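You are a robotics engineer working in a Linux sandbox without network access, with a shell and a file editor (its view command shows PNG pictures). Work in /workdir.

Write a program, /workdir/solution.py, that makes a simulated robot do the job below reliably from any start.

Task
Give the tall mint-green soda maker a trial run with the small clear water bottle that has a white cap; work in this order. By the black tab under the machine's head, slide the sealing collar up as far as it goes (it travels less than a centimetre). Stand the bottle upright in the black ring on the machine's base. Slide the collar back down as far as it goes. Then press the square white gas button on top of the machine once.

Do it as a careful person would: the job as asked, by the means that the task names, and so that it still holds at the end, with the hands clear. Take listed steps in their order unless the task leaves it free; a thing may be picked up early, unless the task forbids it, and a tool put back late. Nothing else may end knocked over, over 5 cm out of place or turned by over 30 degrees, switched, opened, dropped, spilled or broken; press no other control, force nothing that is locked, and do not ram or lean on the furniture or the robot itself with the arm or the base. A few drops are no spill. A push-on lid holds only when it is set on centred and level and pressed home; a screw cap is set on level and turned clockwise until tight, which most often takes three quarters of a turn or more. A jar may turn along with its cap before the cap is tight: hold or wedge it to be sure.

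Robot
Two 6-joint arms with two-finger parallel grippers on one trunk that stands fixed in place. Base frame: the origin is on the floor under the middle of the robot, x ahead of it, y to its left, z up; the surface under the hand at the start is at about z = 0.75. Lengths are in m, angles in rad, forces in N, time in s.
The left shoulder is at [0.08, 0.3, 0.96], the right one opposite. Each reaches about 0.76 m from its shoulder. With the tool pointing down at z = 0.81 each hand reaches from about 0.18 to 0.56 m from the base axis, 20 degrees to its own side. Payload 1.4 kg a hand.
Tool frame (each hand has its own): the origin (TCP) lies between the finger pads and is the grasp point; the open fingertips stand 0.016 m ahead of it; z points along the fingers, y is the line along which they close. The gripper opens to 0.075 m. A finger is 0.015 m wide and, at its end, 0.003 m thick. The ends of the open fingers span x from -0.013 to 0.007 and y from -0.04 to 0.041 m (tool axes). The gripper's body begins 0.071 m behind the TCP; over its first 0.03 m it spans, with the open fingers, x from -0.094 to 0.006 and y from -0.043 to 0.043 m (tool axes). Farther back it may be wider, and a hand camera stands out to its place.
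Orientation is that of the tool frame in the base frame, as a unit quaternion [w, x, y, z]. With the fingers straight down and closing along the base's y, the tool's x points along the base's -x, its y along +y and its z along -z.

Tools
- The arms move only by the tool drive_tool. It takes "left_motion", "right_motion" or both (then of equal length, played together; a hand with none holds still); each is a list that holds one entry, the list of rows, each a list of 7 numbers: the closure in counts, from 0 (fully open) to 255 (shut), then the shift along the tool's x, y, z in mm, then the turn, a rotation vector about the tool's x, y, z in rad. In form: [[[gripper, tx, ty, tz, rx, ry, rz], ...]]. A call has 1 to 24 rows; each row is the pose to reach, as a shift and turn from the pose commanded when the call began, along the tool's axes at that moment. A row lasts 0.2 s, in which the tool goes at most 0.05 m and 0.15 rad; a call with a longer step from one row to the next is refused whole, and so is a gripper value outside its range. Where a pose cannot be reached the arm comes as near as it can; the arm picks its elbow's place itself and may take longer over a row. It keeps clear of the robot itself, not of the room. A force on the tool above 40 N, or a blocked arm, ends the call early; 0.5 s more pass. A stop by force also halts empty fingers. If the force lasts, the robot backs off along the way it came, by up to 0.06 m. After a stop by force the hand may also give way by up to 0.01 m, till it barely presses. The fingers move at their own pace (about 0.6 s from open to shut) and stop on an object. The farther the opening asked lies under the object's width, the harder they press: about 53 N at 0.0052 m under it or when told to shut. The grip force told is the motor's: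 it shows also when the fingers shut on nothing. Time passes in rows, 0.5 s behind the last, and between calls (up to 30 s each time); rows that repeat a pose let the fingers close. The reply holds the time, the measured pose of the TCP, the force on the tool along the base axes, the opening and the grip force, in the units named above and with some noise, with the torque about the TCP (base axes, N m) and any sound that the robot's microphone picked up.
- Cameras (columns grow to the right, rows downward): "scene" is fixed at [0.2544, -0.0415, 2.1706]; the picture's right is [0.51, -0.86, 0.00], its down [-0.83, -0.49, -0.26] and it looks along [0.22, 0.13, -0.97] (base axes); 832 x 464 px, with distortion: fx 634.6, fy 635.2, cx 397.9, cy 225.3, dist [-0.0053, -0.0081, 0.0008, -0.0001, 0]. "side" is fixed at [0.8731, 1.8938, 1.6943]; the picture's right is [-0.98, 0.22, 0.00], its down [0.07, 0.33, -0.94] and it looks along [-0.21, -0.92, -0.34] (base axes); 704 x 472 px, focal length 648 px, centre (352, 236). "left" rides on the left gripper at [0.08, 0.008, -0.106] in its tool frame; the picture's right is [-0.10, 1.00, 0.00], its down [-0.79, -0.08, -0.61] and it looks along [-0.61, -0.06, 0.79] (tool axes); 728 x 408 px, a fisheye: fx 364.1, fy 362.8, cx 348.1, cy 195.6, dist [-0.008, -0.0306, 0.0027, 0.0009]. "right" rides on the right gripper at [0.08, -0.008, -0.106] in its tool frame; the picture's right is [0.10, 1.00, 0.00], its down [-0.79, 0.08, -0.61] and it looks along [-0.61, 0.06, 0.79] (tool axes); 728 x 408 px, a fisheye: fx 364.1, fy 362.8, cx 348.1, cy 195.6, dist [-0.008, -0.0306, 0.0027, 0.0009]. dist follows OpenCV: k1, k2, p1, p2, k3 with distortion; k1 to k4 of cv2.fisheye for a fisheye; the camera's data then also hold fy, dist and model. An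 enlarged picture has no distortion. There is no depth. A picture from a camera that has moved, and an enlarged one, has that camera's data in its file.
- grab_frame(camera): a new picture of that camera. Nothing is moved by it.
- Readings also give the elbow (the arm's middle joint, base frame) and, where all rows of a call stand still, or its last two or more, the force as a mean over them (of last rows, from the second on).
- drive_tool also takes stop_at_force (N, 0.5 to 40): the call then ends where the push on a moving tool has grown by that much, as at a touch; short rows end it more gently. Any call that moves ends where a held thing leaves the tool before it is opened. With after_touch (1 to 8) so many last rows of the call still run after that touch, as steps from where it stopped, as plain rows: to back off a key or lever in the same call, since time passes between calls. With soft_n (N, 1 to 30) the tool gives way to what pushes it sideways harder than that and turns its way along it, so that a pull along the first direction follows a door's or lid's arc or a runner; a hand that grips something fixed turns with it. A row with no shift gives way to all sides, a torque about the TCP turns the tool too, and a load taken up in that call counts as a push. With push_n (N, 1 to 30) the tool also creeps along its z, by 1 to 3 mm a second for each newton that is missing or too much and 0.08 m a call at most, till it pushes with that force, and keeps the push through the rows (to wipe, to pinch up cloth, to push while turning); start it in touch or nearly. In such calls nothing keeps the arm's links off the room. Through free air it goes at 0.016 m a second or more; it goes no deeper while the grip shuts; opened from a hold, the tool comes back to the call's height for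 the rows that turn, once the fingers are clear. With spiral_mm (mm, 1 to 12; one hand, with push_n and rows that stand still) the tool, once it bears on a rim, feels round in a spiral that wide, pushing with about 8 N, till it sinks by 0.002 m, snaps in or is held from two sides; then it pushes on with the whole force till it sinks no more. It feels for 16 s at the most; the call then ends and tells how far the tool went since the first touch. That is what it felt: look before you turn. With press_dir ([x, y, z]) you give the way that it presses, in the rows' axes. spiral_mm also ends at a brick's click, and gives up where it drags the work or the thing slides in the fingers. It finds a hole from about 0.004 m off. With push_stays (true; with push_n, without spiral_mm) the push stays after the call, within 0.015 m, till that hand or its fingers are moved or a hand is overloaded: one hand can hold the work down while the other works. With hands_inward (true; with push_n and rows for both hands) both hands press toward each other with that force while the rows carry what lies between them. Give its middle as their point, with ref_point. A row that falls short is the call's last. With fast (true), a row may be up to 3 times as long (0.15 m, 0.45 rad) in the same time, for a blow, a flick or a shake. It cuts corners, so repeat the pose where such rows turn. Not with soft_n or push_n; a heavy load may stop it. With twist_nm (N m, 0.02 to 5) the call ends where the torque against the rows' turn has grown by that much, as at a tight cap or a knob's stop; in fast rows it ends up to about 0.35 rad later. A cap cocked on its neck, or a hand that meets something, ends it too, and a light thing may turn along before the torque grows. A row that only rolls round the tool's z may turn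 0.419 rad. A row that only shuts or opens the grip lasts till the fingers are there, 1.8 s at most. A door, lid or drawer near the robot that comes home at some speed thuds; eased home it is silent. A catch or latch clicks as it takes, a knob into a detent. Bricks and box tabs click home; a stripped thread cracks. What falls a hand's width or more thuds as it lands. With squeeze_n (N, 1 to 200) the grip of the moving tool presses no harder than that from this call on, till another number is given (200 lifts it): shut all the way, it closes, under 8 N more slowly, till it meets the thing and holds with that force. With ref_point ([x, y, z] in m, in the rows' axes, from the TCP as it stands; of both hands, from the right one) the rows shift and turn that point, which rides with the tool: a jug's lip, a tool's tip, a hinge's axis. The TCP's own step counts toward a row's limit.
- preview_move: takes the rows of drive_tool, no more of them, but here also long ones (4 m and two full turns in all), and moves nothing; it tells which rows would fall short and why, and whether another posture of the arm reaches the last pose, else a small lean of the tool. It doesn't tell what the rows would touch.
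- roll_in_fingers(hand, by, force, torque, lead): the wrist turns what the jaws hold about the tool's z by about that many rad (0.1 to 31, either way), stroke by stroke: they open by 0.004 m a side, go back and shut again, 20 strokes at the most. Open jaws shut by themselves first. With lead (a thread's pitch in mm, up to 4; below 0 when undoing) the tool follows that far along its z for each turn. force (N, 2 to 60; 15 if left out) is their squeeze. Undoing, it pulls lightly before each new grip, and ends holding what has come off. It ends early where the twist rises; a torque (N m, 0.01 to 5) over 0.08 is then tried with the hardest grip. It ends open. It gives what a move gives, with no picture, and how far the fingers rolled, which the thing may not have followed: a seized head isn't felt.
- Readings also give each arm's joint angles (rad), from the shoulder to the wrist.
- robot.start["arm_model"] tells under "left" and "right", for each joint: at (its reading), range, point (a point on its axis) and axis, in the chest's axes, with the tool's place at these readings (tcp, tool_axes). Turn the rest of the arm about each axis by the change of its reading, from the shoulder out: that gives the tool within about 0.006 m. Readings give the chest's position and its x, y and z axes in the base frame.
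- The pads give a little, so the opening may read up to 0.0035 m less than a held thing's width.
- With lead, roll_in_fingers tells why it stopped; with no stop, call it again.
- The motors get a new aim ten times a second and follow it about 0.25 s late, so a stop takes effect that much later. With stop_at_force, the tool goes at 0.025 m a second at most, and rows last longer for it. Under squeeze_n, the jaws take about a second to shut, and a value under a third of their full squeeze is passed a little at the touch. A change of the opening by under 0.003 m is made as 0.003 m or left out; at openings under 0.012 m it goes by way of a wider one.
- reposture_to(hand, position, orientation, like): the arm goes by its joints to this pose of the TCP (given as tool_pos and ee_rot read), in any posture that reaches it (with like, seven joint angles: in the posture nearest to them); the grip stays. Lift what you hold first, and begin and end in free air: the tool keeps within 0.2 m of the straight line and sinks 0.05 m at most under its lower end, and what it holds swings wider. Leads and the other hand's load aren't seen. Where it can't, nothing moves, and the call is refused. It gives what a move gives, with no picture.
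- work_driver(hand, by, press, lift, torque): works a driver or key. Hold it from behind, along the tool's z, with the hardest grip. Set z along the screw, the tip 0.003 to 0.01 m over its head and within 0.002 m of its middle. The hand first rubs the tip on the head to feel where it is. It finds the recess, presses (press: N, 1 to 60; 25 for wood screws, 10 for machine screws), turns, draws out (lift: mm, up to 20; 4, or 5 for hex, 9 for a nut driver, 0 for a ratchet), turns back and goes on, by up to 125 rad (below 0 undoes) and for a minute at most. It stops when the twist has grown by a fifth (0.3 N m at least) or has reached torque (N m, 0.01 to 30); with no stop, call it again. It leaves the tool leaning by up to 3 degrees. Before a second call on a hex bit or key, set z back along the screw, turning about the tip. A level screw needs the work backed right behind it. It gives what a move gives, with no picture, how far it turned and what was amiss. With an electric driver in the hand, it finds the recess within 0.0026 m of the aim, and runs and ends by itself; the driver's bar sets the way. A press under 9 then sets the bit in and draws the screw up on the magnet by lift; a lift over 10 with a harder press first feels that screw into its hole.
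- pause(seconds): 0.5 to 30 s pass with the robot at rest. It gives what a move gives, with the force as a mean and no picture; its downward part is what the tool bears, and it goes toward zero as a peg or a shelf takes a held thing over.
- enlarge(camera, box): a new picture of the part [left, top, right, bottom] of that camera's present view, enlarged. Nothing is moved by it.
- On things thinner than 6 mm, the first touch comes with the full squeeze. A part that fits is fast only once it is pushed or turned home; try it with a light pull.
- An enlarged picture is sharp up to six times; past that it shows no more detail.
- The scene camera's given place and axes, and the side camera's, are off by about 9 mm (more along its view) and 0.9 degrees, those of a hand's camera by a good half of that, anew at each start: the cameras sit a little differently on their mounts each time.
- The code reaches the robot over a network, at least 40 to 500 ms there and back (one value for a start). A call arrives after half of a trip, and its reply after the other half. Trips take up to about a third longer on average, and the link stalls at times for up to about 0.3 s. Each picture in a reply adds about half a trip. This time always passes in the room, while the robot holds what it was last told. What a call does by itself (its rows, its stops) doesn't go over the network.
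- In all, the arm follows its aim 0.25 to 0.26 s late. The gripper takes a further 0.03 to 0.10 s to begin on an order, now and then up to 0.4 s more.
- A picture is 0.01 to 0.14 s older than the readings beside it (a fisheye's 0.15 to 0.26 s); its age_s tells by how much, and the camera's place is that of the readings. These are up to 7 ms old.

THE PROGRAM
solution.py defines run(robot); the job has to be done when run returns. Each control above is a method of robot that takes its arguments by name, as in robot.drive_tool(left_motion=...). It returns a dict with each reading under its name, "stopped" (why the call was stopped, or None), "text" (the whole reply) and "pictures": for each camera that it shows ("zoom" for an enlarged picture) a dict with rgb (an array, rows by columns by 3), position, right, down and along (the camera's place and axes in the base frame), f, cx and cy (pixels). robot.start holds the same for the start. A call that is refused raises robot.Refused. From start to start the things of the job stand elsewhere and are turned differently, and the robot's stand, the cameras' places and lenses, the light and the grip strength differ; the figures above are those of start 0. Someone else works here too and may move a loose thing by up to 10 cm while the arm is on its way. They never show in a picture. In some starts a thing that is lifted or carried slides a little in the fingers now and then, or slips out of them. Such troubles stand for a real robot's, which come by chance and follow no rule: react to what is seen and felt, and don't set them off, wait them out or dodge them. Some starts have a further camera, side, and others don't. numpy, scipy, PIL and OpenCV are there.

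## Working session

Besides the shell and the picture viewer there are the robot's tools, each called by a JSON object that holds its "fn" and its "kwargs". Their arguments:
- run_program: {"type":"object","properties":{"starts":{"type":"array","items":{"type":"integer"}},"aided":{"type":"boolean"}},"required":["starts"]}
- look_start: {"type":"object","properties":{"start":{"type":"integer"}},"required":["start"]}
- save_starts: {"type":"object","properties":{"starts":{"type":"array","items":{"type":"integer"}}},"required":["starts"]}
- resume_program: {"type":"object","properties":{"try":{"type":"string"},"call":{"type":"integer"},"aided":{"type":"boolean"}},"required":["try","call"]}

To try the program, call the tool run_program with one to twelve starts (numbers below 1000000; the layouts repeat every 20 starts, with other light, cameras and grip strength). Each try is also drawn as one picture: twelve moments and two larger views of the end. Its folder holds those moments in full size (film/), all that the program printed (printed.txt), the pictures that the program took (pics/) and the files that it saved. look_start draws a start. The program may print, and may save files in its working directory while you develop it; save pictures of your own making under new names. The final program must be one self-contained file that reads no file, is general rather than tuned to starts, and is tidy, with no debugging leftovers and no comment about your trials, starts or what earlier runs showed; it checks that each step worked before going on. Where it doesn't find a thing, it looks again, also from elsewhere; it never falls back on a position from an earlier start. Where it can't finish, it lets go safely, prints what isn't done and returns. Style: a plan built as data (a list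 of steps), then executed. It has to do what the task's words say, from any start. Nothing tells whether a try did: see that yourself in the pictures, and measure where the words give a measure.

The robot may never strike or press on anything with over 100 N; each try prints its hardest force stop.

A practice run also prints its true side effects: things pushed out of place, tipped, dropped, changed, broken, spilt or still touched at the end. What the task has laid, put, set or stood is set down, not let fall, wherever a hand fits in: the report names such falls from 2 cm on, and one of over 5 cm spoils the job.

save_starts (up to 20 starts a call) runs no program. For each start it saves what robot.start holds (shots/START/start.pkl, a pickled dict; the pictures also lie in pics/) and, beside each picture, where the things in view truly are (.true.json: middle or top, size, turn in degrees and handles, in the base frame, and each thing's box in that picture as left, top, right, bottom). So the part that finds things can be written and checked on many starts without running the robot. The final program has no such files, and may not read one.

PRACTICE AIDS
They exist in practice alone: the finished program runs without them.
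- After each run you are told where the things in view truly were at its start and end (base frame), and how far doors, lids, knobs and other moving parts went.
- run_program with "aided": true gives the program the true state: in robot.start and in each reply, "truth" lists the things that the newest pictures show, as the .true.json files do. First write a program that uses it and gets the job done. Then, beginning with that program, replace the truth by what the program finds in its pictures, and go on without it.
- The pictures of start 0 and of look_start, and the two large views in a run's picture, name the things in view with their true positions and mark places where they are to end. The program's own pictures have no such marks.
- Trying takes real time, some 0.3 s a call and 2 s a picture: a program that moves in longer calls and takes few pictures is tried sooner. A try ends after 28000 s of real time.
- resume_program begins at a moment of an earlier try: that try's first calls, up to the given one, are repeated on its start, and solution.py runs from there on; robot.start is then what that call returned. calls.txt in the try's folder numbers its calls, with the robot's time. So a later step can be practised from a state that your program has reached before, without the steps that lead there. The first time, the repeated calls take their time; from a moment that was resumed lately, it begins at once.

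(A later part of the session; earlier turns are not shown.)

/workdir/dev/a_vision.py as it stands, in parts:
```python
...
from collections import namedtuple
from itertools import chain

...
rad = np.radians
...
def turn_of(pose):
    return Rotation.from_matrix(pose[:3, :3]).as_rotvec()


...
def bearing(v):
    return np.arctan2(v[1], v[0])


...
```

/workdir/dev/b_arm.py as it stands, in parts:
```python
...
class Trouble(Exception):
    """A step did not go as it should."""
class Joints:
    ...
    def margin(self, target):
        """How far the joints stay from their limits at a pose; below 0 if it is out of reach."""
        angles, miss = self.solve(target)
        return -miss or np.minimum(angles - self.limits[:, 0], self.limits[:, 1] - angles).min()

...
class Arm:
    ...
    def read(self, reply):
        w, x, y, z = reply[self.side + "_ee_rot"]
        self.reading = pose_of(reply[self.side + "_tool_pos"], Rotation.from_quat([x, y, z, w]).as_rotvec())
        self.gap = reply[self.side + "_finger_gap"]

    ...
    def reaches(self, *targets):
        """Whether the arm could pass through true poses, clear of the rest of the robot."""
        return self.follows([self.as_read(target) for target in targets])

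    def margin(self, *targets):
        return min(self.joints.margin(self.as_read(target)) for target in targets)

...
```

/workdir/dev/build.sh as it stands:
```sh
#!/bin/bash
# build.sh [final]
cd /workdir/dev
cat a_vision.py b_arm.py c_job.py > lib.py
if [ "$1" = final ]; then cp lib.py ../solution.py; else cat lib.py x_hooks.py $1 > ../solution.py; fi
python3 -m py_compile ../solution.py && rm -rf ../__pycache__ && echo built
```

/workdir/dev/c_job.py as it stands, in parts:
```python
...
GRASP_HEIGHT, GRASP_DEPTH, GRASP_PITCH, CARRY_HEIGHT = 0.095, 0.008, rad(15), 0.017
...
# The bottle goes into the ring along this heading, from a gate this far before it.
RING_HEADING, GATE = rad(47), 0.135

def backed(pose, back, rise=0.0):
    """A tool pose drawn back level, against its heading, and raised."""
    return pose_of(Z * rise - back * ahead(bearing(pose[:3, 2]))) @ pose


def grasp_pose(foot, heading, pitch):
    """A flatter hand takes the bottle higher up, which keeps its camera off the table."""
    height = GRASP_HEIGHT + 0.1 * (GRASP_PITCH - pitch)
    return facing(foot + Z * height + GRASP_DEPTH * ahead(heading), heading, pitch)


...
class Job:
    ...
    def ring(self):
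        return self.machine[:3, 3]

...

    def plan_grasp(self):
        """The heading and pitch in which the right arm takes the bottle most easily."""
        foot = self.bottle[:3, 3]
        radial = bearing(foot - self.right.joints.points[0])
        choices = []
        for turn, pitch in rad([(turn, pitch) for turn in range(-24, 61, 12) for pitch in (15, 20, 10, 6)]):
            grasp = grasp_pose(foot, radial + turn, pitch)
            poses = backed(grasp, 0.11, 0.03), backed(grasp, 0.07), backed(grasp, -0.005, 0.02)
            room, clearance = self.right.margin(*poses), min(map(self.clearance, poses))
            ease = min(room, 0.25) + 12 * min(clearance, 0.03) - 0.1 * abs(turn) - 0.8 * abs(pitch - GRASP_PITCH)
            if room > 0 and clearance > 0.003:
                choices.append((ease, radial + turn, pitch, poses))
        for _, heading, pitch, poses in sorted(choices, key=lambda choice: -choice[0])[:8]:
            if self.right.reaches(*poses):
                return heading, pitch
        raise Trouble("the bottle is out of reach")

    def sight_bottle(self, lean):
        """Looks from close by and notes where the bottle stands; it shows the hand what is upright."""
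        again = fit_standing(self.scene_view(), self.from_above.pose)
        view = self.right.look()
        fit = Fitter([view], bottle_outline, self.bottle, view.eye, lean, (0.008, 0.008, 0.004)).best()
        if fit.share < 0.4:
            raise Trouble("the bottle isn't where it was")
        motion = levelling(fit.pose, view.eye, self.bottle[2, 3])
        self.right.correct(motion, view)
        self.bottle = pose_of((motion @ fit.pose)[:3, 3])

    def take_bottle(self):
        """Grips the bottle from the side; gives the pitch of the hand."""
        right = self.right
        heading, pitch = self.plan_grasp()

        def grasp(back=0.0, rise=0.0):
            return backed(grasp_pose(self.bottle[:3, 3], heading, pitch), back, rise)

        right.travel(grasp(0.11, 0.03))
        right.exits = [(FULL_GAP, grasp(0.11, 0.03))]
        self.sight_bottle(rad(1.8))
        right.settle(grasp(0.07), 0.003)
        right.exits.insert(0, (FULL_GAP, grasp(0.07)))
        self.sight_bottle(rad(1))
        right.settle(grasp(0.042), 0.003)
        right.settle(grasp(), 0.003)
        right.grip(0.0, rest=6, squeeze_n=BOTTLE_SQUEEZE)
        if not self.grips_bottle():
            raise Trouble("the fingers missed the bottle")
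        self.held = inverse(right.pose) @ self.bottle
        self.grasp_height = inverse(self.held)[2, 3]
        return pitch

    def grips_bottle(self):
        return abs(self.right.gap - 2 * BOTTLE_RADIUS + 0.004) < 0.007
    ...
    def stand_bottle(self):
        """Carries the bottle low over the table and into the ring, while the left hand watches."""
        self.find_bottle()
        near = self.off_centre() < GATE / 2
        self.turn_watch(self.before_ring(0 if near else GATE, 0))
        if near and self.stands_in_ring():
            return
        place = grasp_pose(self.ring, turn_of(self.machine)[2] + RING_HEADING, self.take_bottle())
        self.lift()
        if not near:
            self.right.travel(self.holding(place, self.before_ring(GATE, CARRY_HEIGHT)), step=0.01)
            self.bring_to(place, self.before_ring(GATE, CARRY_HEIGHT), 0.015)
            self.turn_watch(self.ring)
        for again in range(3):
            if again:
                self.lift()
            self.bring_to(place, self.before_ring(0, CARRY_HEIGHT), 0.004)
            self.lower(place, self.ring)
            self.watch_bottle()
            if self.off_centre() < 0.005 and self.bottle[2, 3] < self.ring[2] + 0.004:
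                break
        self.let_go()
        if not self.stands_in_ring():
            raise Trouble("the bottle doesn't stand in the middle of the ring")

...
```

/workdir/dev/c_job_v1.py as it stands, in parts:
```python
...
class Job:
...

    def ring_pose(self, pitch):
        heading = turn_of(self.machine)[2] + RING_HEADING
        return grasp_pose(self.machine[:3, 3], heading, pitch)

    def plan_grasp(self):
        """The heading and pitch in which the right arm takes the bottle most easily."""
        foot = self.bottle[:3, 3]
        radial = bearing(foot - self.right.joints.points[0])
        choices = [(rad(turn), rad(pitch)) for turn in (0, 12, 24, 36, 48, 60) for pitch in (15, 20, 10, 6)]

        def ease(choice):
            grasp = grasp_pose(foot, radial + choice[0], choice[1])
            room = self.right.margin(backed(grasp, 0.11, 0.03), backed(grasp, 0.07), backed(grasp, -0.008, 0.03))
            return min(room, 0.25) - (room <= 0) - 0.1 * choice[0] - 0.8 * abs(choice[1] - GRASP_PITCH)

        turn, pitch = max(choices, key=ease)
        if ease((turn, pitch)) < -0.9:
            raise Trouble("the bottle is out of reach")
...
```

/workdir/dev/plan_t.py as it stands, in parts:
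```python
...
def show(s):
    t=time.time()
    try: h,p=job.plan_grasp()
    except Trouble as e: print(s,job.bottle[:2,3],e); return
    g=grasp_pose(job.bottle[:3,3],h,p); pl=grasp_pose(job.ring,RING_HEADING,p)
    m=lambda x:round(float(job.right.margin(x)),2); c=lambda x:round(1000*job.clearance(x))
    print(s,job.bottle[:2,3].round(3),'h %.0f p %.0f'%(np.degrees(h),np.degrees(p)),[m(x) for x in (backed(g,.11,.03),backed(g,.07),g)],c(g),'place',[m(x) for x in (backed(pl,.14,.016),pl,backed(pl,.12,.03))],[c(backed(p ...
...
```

View /workdir/runs/013_start5/film.png

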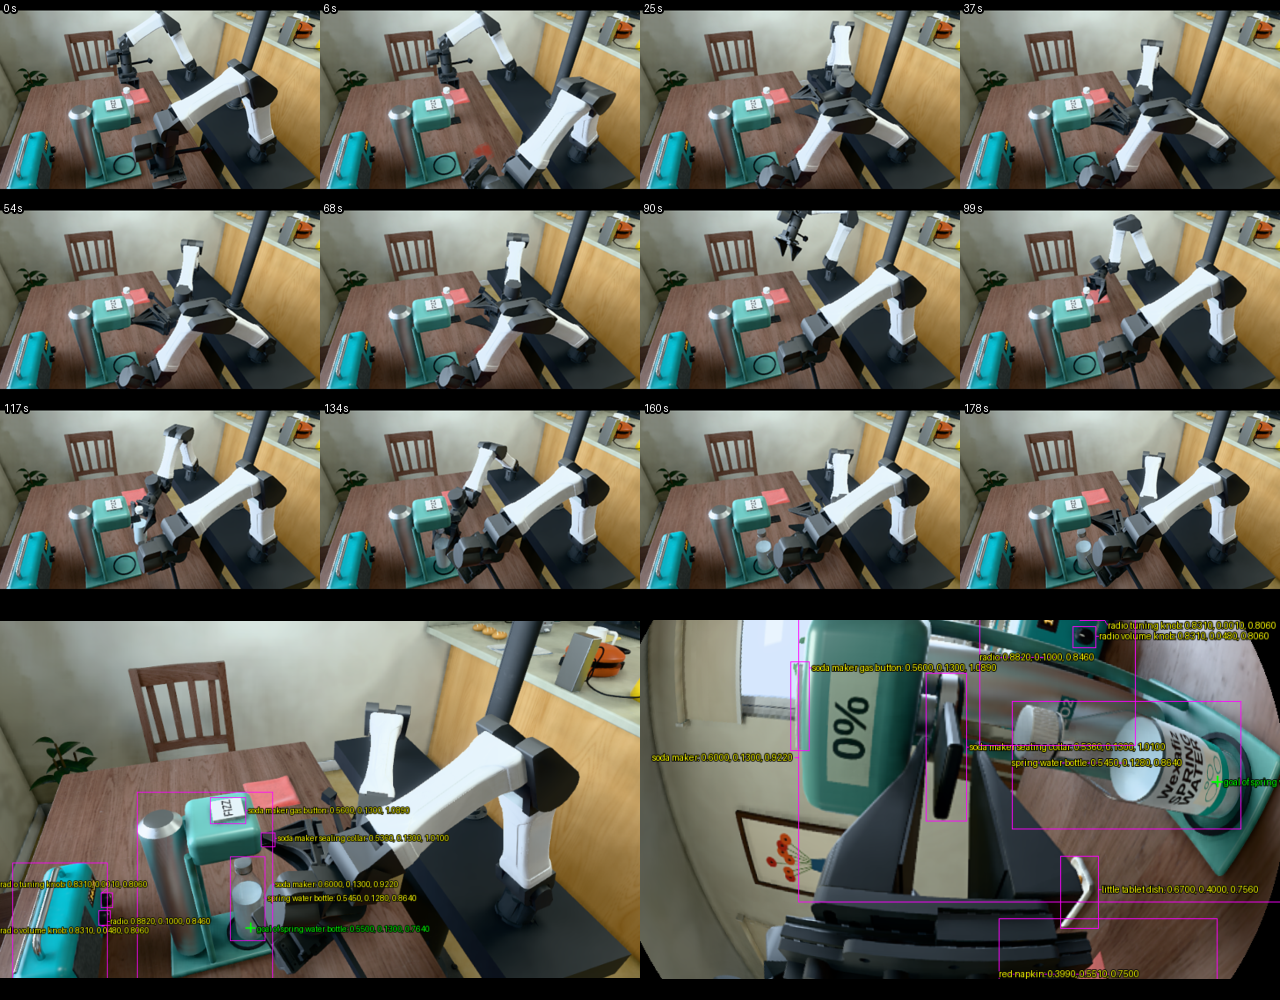

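```bash
cd /workdir/dev && python3 - <<'E'
s=open('c_job.py').read()
def rep(a,b):
    global s
    assert s.count(a)==1,(s.count(a),a)
    s=s.replace(a,b)
rep("RING_HEADING, GATE = rad(47), 0.135","RING_HEADING, GATE = rad(50), 0.135")
rep('''    def plan_grasp(self):
        """The heading and pitch in which the right arm takes the bottle most easily."""
        foot = self.bottle[:3, 3]
        radial = bearing(foot - self.right.joints.points[0])
        choices = []
        for turn, pitch in rad([(turn, pitch) for turn in range(-24, 61, 12) for pitch in (15, 20, 10, 6)]):
            grasp = grasp_pose(foot, radial + turn, pitch)
''','''    def ring_pose(self, pitch):
        """The right hand's pose with the bottle in the ring, turned as far from the tab as it can be."""
        for heading in rad([60, 56, 52, 48, 44]):
            place = self.machine @ grasp_pose(np.zeros(3), heading, pitch)
            if self.right.margin(backed(place, -0.015, CARRY_HEIGHT), backed(place, GATE, CARRY_HEIGHT)) > 0.25:
                return place
        return None

    def plan_grasp(self):
        """The heading and pitch in which the right arm takes the bottle most easily."""
        foot = self.bottle[:3, 3]
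        radial = bearing(foot - self.right.joints.points[0])
        pitches = [pitch for pitch in rad([15, 11, 7]) if self.ring_pose(pitch) is not None]
        choices = []
        for turn, pitch in product(rad(np.arange(-24, 61, 12)), pitches):
            grasp = grasp_pose(foot, radial + turn, pitch)
''')
rep("place = grasp_pose(self.ring, turn_of(self.machine)[2] + RING_HEADING, self.take_bottle())","place = self.ring_pose(self.take_bottle())")
open('c_job.py','w').write(s)
E
sed -i 's/^from itertools import chain$/from itertools import chain, product/' a_vision.py
sed -i 's/pl=grasp_pose(job.ring,RING_HEADING,p)/pl=job.ring_pose(p)/; s/c(g),.place.,/c(g),"place %.0f"%np.degrees(bearing(pl[:3,2])),/' plan_t.py
./build.sh && python3 plan_t.py | cut -c1-130
```

```text
built
rest 0.4573478541926257 0.4572267978104123 [np.float64(0.5309439800387676), np.float64(0.2932654969915349)]
0 [ 0.606 -0.01 ] h 28 p 15 [0.59, 0.58, 0.78] 77 place 60 [0.83, 0.83, 0.91] [8, 28, 50] 0.3s
1 [ 0.571 -0.095] h 22 p 15 [0.45, 0.4, 0.59] 103 place 60 [0.82, 1.01, 0.88] [8, 28, 50] 0.3s
2 [ 0.775 -0.11 ] h 15 p 15 [0.9, 0.96, 0.35] 88 place 60 [0.81, 0.63, 0.84] [8, 28, 50] 0.5s
3 [ 0.773 -0.056] h 19 p 7 [0.71, 0.79, 0.31] 85 place 56 [0.66, 0.53, 0.75] [11, 30, 56] 0.6s
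4 [ 0.522 -0.068] h 27 p 15 [0.36, 0.32, 0.5] 88 place 60 [0.82, 1.01, 0.88] [8, 28, 50] 0.3s
5 [ 0.477 -0.158] h -5 p 15 [0.26, 0.33, 0.42] 193 place 60 [0.71, 0.99, 0.79] [8, 28, 50] 0.4s
6 [ 0.52  -0.092] h 24 p 15 [0.31, 0.29, 0.47] 120 place 60 [0.81, 0.63, 0.84] [8, 28, 50] 0.3s
7 [ 0.603 -0.239] h 6 p 15 [0.44, 0.39, 0.58] 222 place 60 [0.82, 1.01, 0.88] [8, 28, 50] 0.3s
8 [ 0.702 -0.115] h 16 p 11 [0.59, 0.61, 0.84] 145 place 48 [0.71, 0.56, 0.8] [4, 22, 45] 0.4s
9 [ 0.515 -0.041] h 30 p 15 [0.39, 0.33, 0.52] 100 place 60 [0.71, 0.99, 0.79] [8, 28, 50] 0.4s
10 [ 0.744 -0.037] h 21 p 15 [0.88, 0.93, 0.48] 66 place 60 [0.83, 0.83, 0.91] [8, 28, 50] 0.5s
11 [ 0.622 -0.224] h 8 p 15 [0.48, 0.45, 0.63] 209 place 60 [0.82, 1.01, 0.88] [8, 28, 50] 0.3s
12 [ 0.656 -0.094] h 19 p 15 [0.61, 0.62, 0.82] 74 place 60 [0.69, 0.91, 0.77] [8, 28, 50] 0.3s
13 [ 0.529 -0.179] h 14 p 15 [0.23, 0.23, 0.41] 129 place 60 [0.71, 0.85, 0.78] [8, 28, 50] 0.3s
14 [ 0.692 -0.069] h 20 p 15 [0.71, 0.74, 0.97] 98 place 60 [0.71, 0.99, 0.79] [8, 28, 50] 0.4s
15 [ 0.691 -0.129] h 15 p 15 [0.67, 0.68, 0.9] 107 place 60 [0.82, 1.01, 0.88] [8, 28, 50] 0.3s
16 [ 0.497 -0.111] h 11 p 15 [0.25, 0.26, 0.42] 119 place 60 [0.82, 1.01, 0.88] [8, 28, 50] 0.5s
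17 [ 0.709 -0.084] h 18 p 11 [0.63, 0.66, 0.9] 114 place 48 [0.71, 0.56, 0.8] [4, 22, 45] 0.4s
18 [ 0.576 -0.211] h 10 p 15 [0.39, 0.33, 0.52] 146 place 60 [0.71, 0.85, 0.78] [8, 28, 50] 0.3s
19 [ 0.746 -0.097] h 16 p 15 [0.83, 0.87, 0.7] 76 place 60 [0.82, 1.01, 0.88] [8, 28, 50] 0.4s
((0.55, 0.03), 0) [0.55 0.03] h 10 p 15 [0.75, 0.7, 0.84] 11 place 60 [0.71, 0.85, 0.78] [8, 28, 50] 0.3s
((0.55, 0.03), 0.04) [ 0.524 -0.001] h 69 p 15 [0.56, 0.64, 0.76] 50 place 60 [0.71, 0.85, 0.78] [8, 28, 50] 0.3s
((0.55, 0.03), 0.135) [ 0.463 -0.073] h 5 p 15 [0.33, 0.37, 0.47] 77 place 60 [0.71, 0.85, 0.78] [8, 28, 50] 0.4s
((0.65, 0.13), 0) [0.65 0.13] h 12 p 11 [0.92, 0.96, 0.36] 13 place 48 [0.71, 0.56, 0.8] [4, 22, 45] 0.6s
((0.65, 0.13), 0.04) [0.624 0.099] h 59 p 11 [0.84, 0.85, 0.85] 47 place 48 [0.71, 0.56, 0.8] [4, 22, 45] 0.4s
((0.65, 0.13), 0.135) [0.563 0.027] h 33 p 11 [0.43, 0.42, 0.62] 90 place 48 [0.71, 0.56, 0.8] [4, 22, 45] 0.4s
((0.55, 0.13), 0) [0.55 0.13] h 77 p 11 [0.61, 0.67, 0.77] 25 place 60 [0.58, 0.87, 0.67] [13, 30, 55] 0.3s
((0.55, 0.13), 0.04) [0.524 0.099] h 65 p 15 [0.79, 0.75, 0.9] 47 place 60 [0.71, 0.99, 0.79] [8, 28, 50] 0.3s
((0.55, 0.13), 0.135) [0.463 0.027] h 39 p 15 [0.37, 0.32, 0.5] 84 place 60 [0.71, 0.99, 0.79] [8, 28, 50] 0.3s
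```

```bash
cd /workdir/dev && python3 - <<'E'
s=open('c_job.py').read()
def rep(a,b):
    global s
    assert s.count(a)==1,(s.count(a),a)
    s=s.replace(a,b)
i=s.index('    def ring_pose(self, pitch):'); j=s.index('    def sight_bottle(')
s=s[:i]+'''    def ring_poses(self):
        """For each pitch that serves, the right hand's pose at the ring, turned away from the tab."""
        for pitch in rad([15, 11, 7]):
            for heading in rad([60, 56, 52, 48, 44]):
                place = self.machine @ grasp_pose(np.zeros(3), heading, pitch)
                if self.right.margin(backed(place, -0.015, CARRY_HEIGHT), backed(place, GATE, CARRY_HEIGHT)) > 0.25:
                    yield pitch, place
                    break

    def plan_grasp(self):
        """The heading and pitch in which the right hand takes the bottle most easily, and its pose at the ring."""
        foot = self.bottle[:3, 3]
        radial = bearing(foot - self.right.joints.points[0])
        choices = []
        for turn, (pitch, place) in product(rad(np.arange(-24, 61, 12)), self.ring_poses()):
            grasp = grasp_pose(foot, radial + turn, pitch)
            poses = backed(grasp, 0.11, 0.03), backed(grasp, 0.07), backed(grasp, -0.005, 0.02)
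            room, clearance = self.right.margin(*poses), min(map(self.clearance, poses))
            if room > 0 and clearance > 0.003:
                clearance = min(clearance, 0.03) + min(self.clearance(backed(place, 0, CARRY_HEIGHT)), 0.01)
                ease = min(room, 0.25) + 14 * clearance - 0.1 * abs(turn) - 0.8 * abs(pitch - GRASP_PITCH)
                choices.append((ease, poses, (radial + turn, pitch, place)))
        for _, poses, plan in sorted(choices, key=lambda choice: -choice[0])[:8]:
            if self.right.reaches(*poses):
                return plan
        raise Trouble("the bottle is out of reach")

'''+s[j:]
rep('''    def take_bottle(self):
        """Grips the bottle from the side; gives the pitch of the hand."""
        right = self.right
        heading, pitch = self.plan_grasp()
''','''    def take_bottle(self, heading, pitch):
        """Grips the bottle from the side."""
        right = self.right
''')
rep('''[2, 3]
        return pitch
''','''[2, 3]
''')
rep('''        place = self.ring_pose(self.take_bottle())
''','''        heading, pitch, place = self.plan_grasp()
        self.take_bottle(heading, pitch)
''')
open('c_job.py','w').write(s)
E
sed -i 's/h,p=job.plan_grasp()/h,p,pl=job.plan_grasp()/; s/; pl=job.ring_pose(p)//' plan_t.py
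./build.sh && python3 plan_t.py | cut -c1-130 | sed -n '3,5p;10p;19p'
```

```text
built
1 [ 0.571 -0.095] h 22 p 15 [0.45, 0.4, 0.59] 103 place 60 [0.82, 1.01, 0.88] [8, 28, 50] 0.3s
2 [ 0.775 -0.11 ] h 15 p 15 [0.9, 0.96, 0.35] 88 place 60 [0.81, 0.63, 0.84] [8, 28, 50] 0.5s
3 [ 0.773 -0.056] h 19 p 7 [0.71, 0.79, 0.31] 85 place 56 [0.66, 0.53, 0.75] [11, 30, 56] 0.5s
8 [ 0.702 -0.115] h 16 p 7 [0.47, 0.5, 0.73] 145 place 56 [0.66, 0.53, 0.75] [11, 30, 56] 0.4s
17 [ 0.709 -0.084] h 18 p 7 [0.52, 0.55, 0.79] 114 place 56 [0.66, 0.53, 0.75] [11, 30, 56] 0.4s
```

{"fn": "run_program", "kwargs": {"starts": [5,13,8,10], "aided": true}}

```text
start 5: the program ran to its end; ended at 518 s after 546 calls; force stops 0; side effects: none; picture: runs/014_start5/film.png
truly, at the start (base frame, m): soda maker sealing collar middle [0.536, 0.13, 1.002], slid to 0.0075 (shut 0.0, open 0.008); spring water bottle middle [0.477, -0.158, 0.85], turned -59.0 degrees; soda maker stand top [0.55, 0.13, 0.764], turned -90.0 degrees; soda maker gas button middle [0.56, 0.13, 1.088], slid to -0.0 (shut 0.0, open 0.004); red napkin middle [0.4, -0.35, 0.752], its own corners [[0.476, -0.427, 0.751], [0.477, -0.42, 0.752], [0.471, -0.422, 0.753], [0.47, -0.423, 0.754]], 26% lying open; red napkin middle [0.399, 0.551, 0.75], its own corners [[0.555, 0.393, 0.751], [0.557, 0.694, 0.755], [0.253, 0.703, 0.751], [0.251, 0.401, 0.751]], 100% lying open; soda maker middle [0.6, 0.13, 0.922], turned -90.0 degrees; chewable vitamin tablet middle [0.67, 0.372, 0.757], turned 90.0 degrees; chewable vitamin tablet middle [0.67, 0.4, 0.757], turned 90.0 degrees; little tablet dish middle [0.67, 0.4, 0.756], turned 90.0 degrees; chewable vitamin tablet middle [0.67, 0.428, 0.757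], turned 90.0 degrees; sunday pill box lid middle [0.663, 0.536, 0.778], turned to -0.0 degrees (shut 0.0, open 110.0); saturday pill box lid middle [0.663, 0.574, 0.778], turned to -0.0 degrees (shut 0.0, open 110.0); friday pill box lid middle [0.663, 0.612, 0.778], turned to -0.0 degrees (shut 0.0, open 110.0)
truly, at the end (base frame, m): soda maker sealing collar middle [0.536, 0.13, 1.002], slid to 0.0075 (shut 0.0, open 0.008); spring water bottle middle [0.543, 0.13, 0.864], turned 40.0 degrees; soda maker stand top [0.55, 0.13, 0.764], turned -90.0 degrees; soda maker gas button middle [0.56, 0.13, 1.089], slid to -0.0 (shut 0.0, open 0.004); red napkin middle [0.4, -0.35, 0.752], its own corners [[0.476, -0.427, 0.751], [0.477, -0.42, 0.752], [0.471, -0.422, 0.753], [0.47, -0.423, 0.754]], 26% lying open; soda maker middle [0.6, 0.13, 0.922], turned -90.0 degrees; red napkin middle [0.399, 0.551, 0.75], its own corners [[0.555, 0.393, 0.751], [0.557, 0.694, 0.755], [0.253, 0.703, 0.751], [0.251, 0.401, 0.751]], 100% lying open; chewable vitamin tablet middle [0.67, 0.372, 0.757], turned 90.0 degrees
truly, parts that move: soda maker sealing collar slides from 0 (shut) to 8 (open) mm: 7.5 at the start, -0 to 7.5 on the way, 7.5 at the end; soda maker gas button slides from 0 (shut) to 4 (open) mm: -0 at the start, -0 to 4 on the way, -0 at the end; sunday pill box lid turns from 0 (shut) to 110 (open) degrees: -0 at the start, -0 to -0 on the way, -0 at the end; saturday pill box lid turns from 0 (shut) to 110 (open) degrees: -0 at the start, -0 to -0 on the way, -0 at the end; friday pill box lid turns from 0 (shut) to 110 (open) degrees: -0 at the start, -0 to -0 on the way, -0 at the end; thursday pill box lid turns from 0 (shut) to 110 (open) degrees: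 -0 at the start, -0 to -0 on the way, -0 at the end; radio volume knob turns from 0 (shut) to 270 (open) degrees: 0 at the start, 0 to 0 on the way, 0 at the end; radio tuning knob turns from 0 (shut) to 270 (open) degrees: 0 at the start, 0 to 0 on the way, 0 at the end
8 Done: find the soda maker
89 Done: slide the collar up
141 Trouble: the bottle has slid down in the fingers.
265 Trouble: the bottle doesn't stand in the middle of the ring.
308 Trouble: the bottle doesn't stay straight in the fingers.
441 Done: stand the bottle in the ring
484 Done: slide the collar down
518 Done: press the gas button

start 13: the program ran to its end; ended at 269 s after 282 calls; force stops 0; side effects: none; picture: runs/014_start13/film.png
truly, at the start (base frame, m): soda maker sealing collar middle [0.536, 0.03, 1.002], slid to 0.0075 (shut 0.0, open 0.008); spring water bottle middle [0.529, -0.179, 0.85], turned -10.0 degrees; soda maker stand top [0.55, 0.03, 0.764], turned -90.0 degrees; soda maker gas button middle [0.56, 0.03, 1.088], slid to -0.0 (shut 0.0, open 0.004); red napkin middle [0.4, -0.45, 0.752], its own corners [[0.476, -0.527, 0.751], [0.477, -0.52, 0.752], [0.471, -0.522, 0.753], [0.47, -0.523, 0.754]], 26% lying open; red napkin middle [0.399, 0.451, 0.75], its own corners [[0.555, 0.293, 0.751], [0.557, 0.594, 0.755], [0.253, 0.603, 0.751], [0.251, 0.301, 0.751]], 100% lying open; chewable vitamin tablet middle [0.67, 0.3, 0.757], turned 90.0 degrees; chewable vitamin tablet middle [0.67, 0.272, 0.757], turned 90.0 degrees; chewable vitamin tablet middle [0.67, 0.328, 0.757], turned 90.0 degrees; little tablet dish middle [0.67, 0.3, 0.756], turned 90.0 degrees; sunday pill box lid middle [0.663, 0.436, 0.778], turned to -0.0 degrees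 (shut 0.0, open 110.0); saturday pill box lid middle [0.663, 0.474, 0.778], turned to -0.0 degrees (shut 0.0, open 110.0); soda maker middle [0.6, 0.03, 0.922], turned -90.0 degrees; friday pill box lid middle [0.663, 0.512, 0.778], turned to -0.0 degrees (shut 0.0, open 110.0); thursday pill box lid middle [0.663, 0.55, 0.778], turned to -0.0 degrees (shut 0.0, open 110.0); weekly pill box middle [0.67, 0.55, 0.763], turned -90.0 degrees
truly, at the end (base frame, m): soda maker sealing collar middle [0.536, 0.03, 1.002], slid to 0.0075 (shut 0.0, open 0.008); spring water bottle middle [0.547, 0.029, 0.864], turned 32.0 degrees; soda maker stand top [0.55, 0.03, 0.764], turned -90.0 degrees; soda maker gas button middle [0.56, 0.03, 1.089], slid to -0.0 (shut 0.0, open 0.004); red napkin middle [0.399, 0.451, 0.75], its own corners [[0.555, 0.293, 0.751], [0.557, 0.594, 0.755], [0.253, 0.603, 0.751], [0.251, 0.301, 0.751]], 100% lying open; red napkin middle [0.4, -0.45, 0.752], its own corners [[0.476, -0.527, 0.751], [0.477, -0.52, 0.752], [0.471, -0.522, 0.753], [0.47, -0.523, 0.754]], 26% lying open; soda maker middle [0.6, 0.03, 0.922], turned -90.0 degrees; chewable vitamin tablet middle [0.67, 0.3, 0.757], turned 90.0 degrees; chewable vitamin tablet middle [0.67, 0.272, 0.757], turned 90.0 degrees; chewable vitamin tablet middle [0.67, 0.328, 0.757], turned 90.0 degrees; little tablet dish middle [0.67, 0.3, 0.756], turned 90.0 degrees; sunday pill box lid middle [0.663, 0.436, 0.778], turned to -0.0 degrees (shut 0.0, open 110.0)
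truly, parts that move: soda maker sealing collar slides from 0 (shut) to 8 (open) mm: 7.5 at the start, -0 to 7.5 on the way, 7.5 at the end; soda maker gas button slides from 0 (shut) to 4 (open) mm: -0 at the start, -0 to 4 on the way, -0 at the end; sunday pill box lid turns from 0 (shut) to 110 (open) degrees: -0 at the start, -0 to -0 on the way, -0 at the end; saturday pill box lid turns from 0 (shut) to 110 (open) degrees: -0 at the start, -0 to -0 on the way, -0 at the end; friday pill box lid turns from 0 (shut) to 110 (open) degrees: -0 at the start, -0 to -0 on the way, -0 at the end; thursday pill box lid turns from 0 (shut) to 110 (open) degrees: -0 at the start, -0 to -0 on the way, -0 at the end; radio volume knob turns from 0 (shut) to 270 (open) degrees: 0 at the start, 0 to 0 on the way, 0 at the end; radio tuning knob turns from 0 (shut) to 270 (open) degrees: 0 at the start, 0 to 0 on the way, 0 at the end
7 Done: find the soda maker
80 Done: slide the collar up
112 Trouble: the right arm was stopped on its way (stopped in row 10 (right hand): the held thing left the tool; the commanded pose is now the measured one).
201 Done: stand the bottle in the ring
237 Done: slide the collar down
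269 Done: press the gas button

start 8: the program ran to its end; ended at 256 s after 241 calls; force stops 0; side effects: none; picture: runs/014_start8/film.png
truly, at the start (base frame, m): soda maker sealing collar middle [0.636, 0.13, 1.002], slid to 0.0075 (shut 0.0, open 0.008); spring water bottle middle [0.702, -0.115, 0.85], turned 45.0 degrees; soda maker stand top [0.65, 0.13, 0.764], turned -90.0 degrees; soda maker gas button middle [0.66, 0.13, 1.088], slid to -0.0 (shut 0.0, open 0.004); red napkin middle [0.5, -0.35, 0.752], its own corners [[0.576, -0.427, 0.751], [0.577, -0.42, 0.752], [0.571, -0.422, 0.753], [0.57, -0.423, 0.754]], 26% lying open; red napkin middle [0.499, 0.551, 0.75], its own corners [[0.655, 0.393, 0.751], [0.657, 0.694, 0.755], [0.353, 0.703, 0.751], [0.351, 0.401, 0.751]], 100% lying open; soda maker middle [0.7, 0.13, 0.922], turned -90.0 degrees; chewable vitamin tablet middle [0.77, 0.372, 0.757], turned 90.0 degrees; chewable vitamin tablet middle [0.77, 0.4, 0.757], turned 90.0 degrees; little tablet dish middle [0.77, 0.4, 0.756], turned 90.0 degrees; chewable vitamin tablet middle [0.77, 0.428, 0.757], turned 90.0 degrees
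truly, at the end (base frame, m): soda maker sealing collar middle [0.636, 0.13, 1.002], slid to 0.0075 (shut 0.0, open 0.008); spring water bottle middle [0.644, 0.131, 0.864], turned 78.0 degrees; soda maker stand top [0.65, 0.13, 0.764], turned -90.0 degrees; soda maker gas button middle [0.66, 0.13, 1.089], slid to -0.0 (shut 0.0, open 0.004); red napkin middle [0.5, -0.35, 0.752], its own corners [[0.576, -0.427, 0.751], [0.577, -0.42, 0.752], [0.571, -0.422, 0.753], [0.57, -0.423, 0.754]], 26% lying open; red napkin middle [0.499, 0.551, 0.75], its own corners [[0.655, 0.393, 0.751], [0.657, 0.694, 0.755], [0.353, 0.703, 0.751], [0.351, 0.401, 0.751]], 100% lying open; soda maker middle [0.7, 0.13, 0.922], turned -90.0 degrees
truly, parts that move: soda maker sealing collar slides from 0 (shut) to 8 (open) mm: 7.5 at the start, -0 to 7.5 on the way, 7.5 at the end; soda maker gas button slides from 0 (shut) to 4 (open) mm: -0 at the start, -0 to 4 on the way, -0 at the end; sunday pill box lid turns from 0 (shut) to 110 (open) degrees: -0 at the start, -0 to -0 on the way, -0 at the end; saturday pill box lid turns from 0 (shut) to 110 (open) degrees: -0 at the start, -0 to -0 on the way, -0 at the end; friday pill box lid turns from 0 (shut) to 110 (open) degrees: -0 at the start, -0 to -0 on the way, -0 at the end; radio volume knob turns from 0 (shut) to 270 (open) degrees: 0 at the start, 0 to 0 on the way, 0 at the end; radio tuning knob turns from 0 (shut) to 270 (open) degrees: 0 at the start, 0 to 0 on the way, 0 at the end; thursday pill box lid turns from 0 (shut) to 110 (open) degrees: -0 at the start, -0 to -0 on the way, -0 at the end
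7 Done: find the soda maker
87 Done: slide the collar up
179 Done: stand the bottle in the ring
224 Done: slide the collar down
256 Done: press the gas button

start 10: the program ran to its end; ended at 376 s after 313 calls; force stops 0; side effects: none; picture: runs/014_start10/film.png
truly, at the start (base frame, m): soda maker sealing collar middle [0.586, 0.13, 1.002], slid to 0.0075 (shut 0.0, open 0.008); spring water bottle middle [0.744, -0.037, 0.85], turned 90.0 degrees; soda maker stand top [0.6, 0.13, 0.764], turned -90.0 degrees; soda maker gas button middle [0.61, 0.13, 1.088], slid to -0.0 (shut 0.0, open 0.004); red napkin middle [0.45, -0.35, 0.752], its own corners [[0.526, -0.427, 0.751], [0.527, -0.42, 0.752], [0.521, -0.422, 0.753], [0.52, -0.423, 0.754]], 26% lying open; red napkin middle [0.449, 0.551, 0.75], its own corners [[0.605, 0.393, 0.751], [0.607, 0.694, 0.755], [0.303, 0.703, 0.751], [0.301, 0.401, 0.751]], 100% lying open; soda maker middle [0.65, 0.13, 0.922], turned -90.0 degrees; chewable vitamin tablet middle [0.72, 0.372, 0.757], turned 90.0 degrees; chewable vitamin tablet middle [0.72, 0.4, 0.757], turned 90.0 degrees; little tablet dish middle [0.72, 0.4, 0.756], turned 90.0 degrees; chewable vitamin tablet middle [0.72, 0.428, 0.757], turned 90.0 degrees; sunday pill box lid middle [0.713, 0.536, 0.778], turned to -0.0 degrees (shut 0.0, open 110.0); saturday pill box lid middle [0.713, 0.574, 0.778], turned to -0.0 degrees (shut 0.0, open 110.0)
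truly, at the end (base frame, m): soda maker sealing collar middle [0.584, 0.129, 1.002], slid to 0.0075 (shut 0.0, open 0.008); spring water bottle middle [0.594, 0.127, 0.864], turned 153.0 degrees; soda maker stand top [0.598, 0.129, 0.764], turned -90.0 degrees; soda maker gas button middle [0.608, 0.129, 1.089], slid to -0.0 (shut 0.0, open 0.004); red napkin middle [0.45, -0.35, 0.752], its own corners [[0.526, -0.427, 0.751], [0.527, -0.42, 0.752], [0.521, -0.422, 0.753], [0.52, -0.423, 0.754]], 26% lying open; red napkin middle [0.449, 0.551, 0.75], its own corners [[0.605, 0.393, 0.751], [0.607, 0.694, 0.755], [0.303, 0.703, 0.751], [0.301, 0.401, 0.751]], 100% lying open; soda maker middle [0.648, 0.129, 0.922], turned -90.0 degrees
truly, parts that move: soda maker sealing collar slides from 0 (shut) to 8 (open) mm: 7.5 at the start, -0 to 7.5 on the way, 7.5 at the end; soda maker gas button slides from 0 (shut) to 4 (open) mm: -0 at the start, -0 to 4 on the way, -0 at the end; sunday pill box lid turns from 0 (shut) to 110 (open) degrees: -0 at the start, -0 to -0 on the way, -0 at the end; saturday pill box lid turns from 0 (shut) to 110 (open) degrees: -0 at the start, -0 to -0 on the way, -0 at the end; friday pill box lid turns from 0 (shut) to 110 (open) degrees: -0 at the start, -0 to -0 on the way, -0 at the end; radio volume knob turns from 0 (shut) to 270 (open) degrees: 0 at the start, 0 to 0 on the way, 0 at the end; radio tuning knob turns from 0 (shut) to 270 (open) degrees: 0 at the start, 0 to 0 on the way, 0 at the end; thursday pill box lid turns from 0 (shut) to 110 (open) degrees: -0 at the start, -0 to -0 on the way, -0 at the end
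8 Done: find the soda maker
108 Done: slide the collar up
164 Trouble: the bottle has slid down in the fingers.
289 Done: stand the bottle in the ring
340 Done: slide the collar down
376 Done: press the gas button
```

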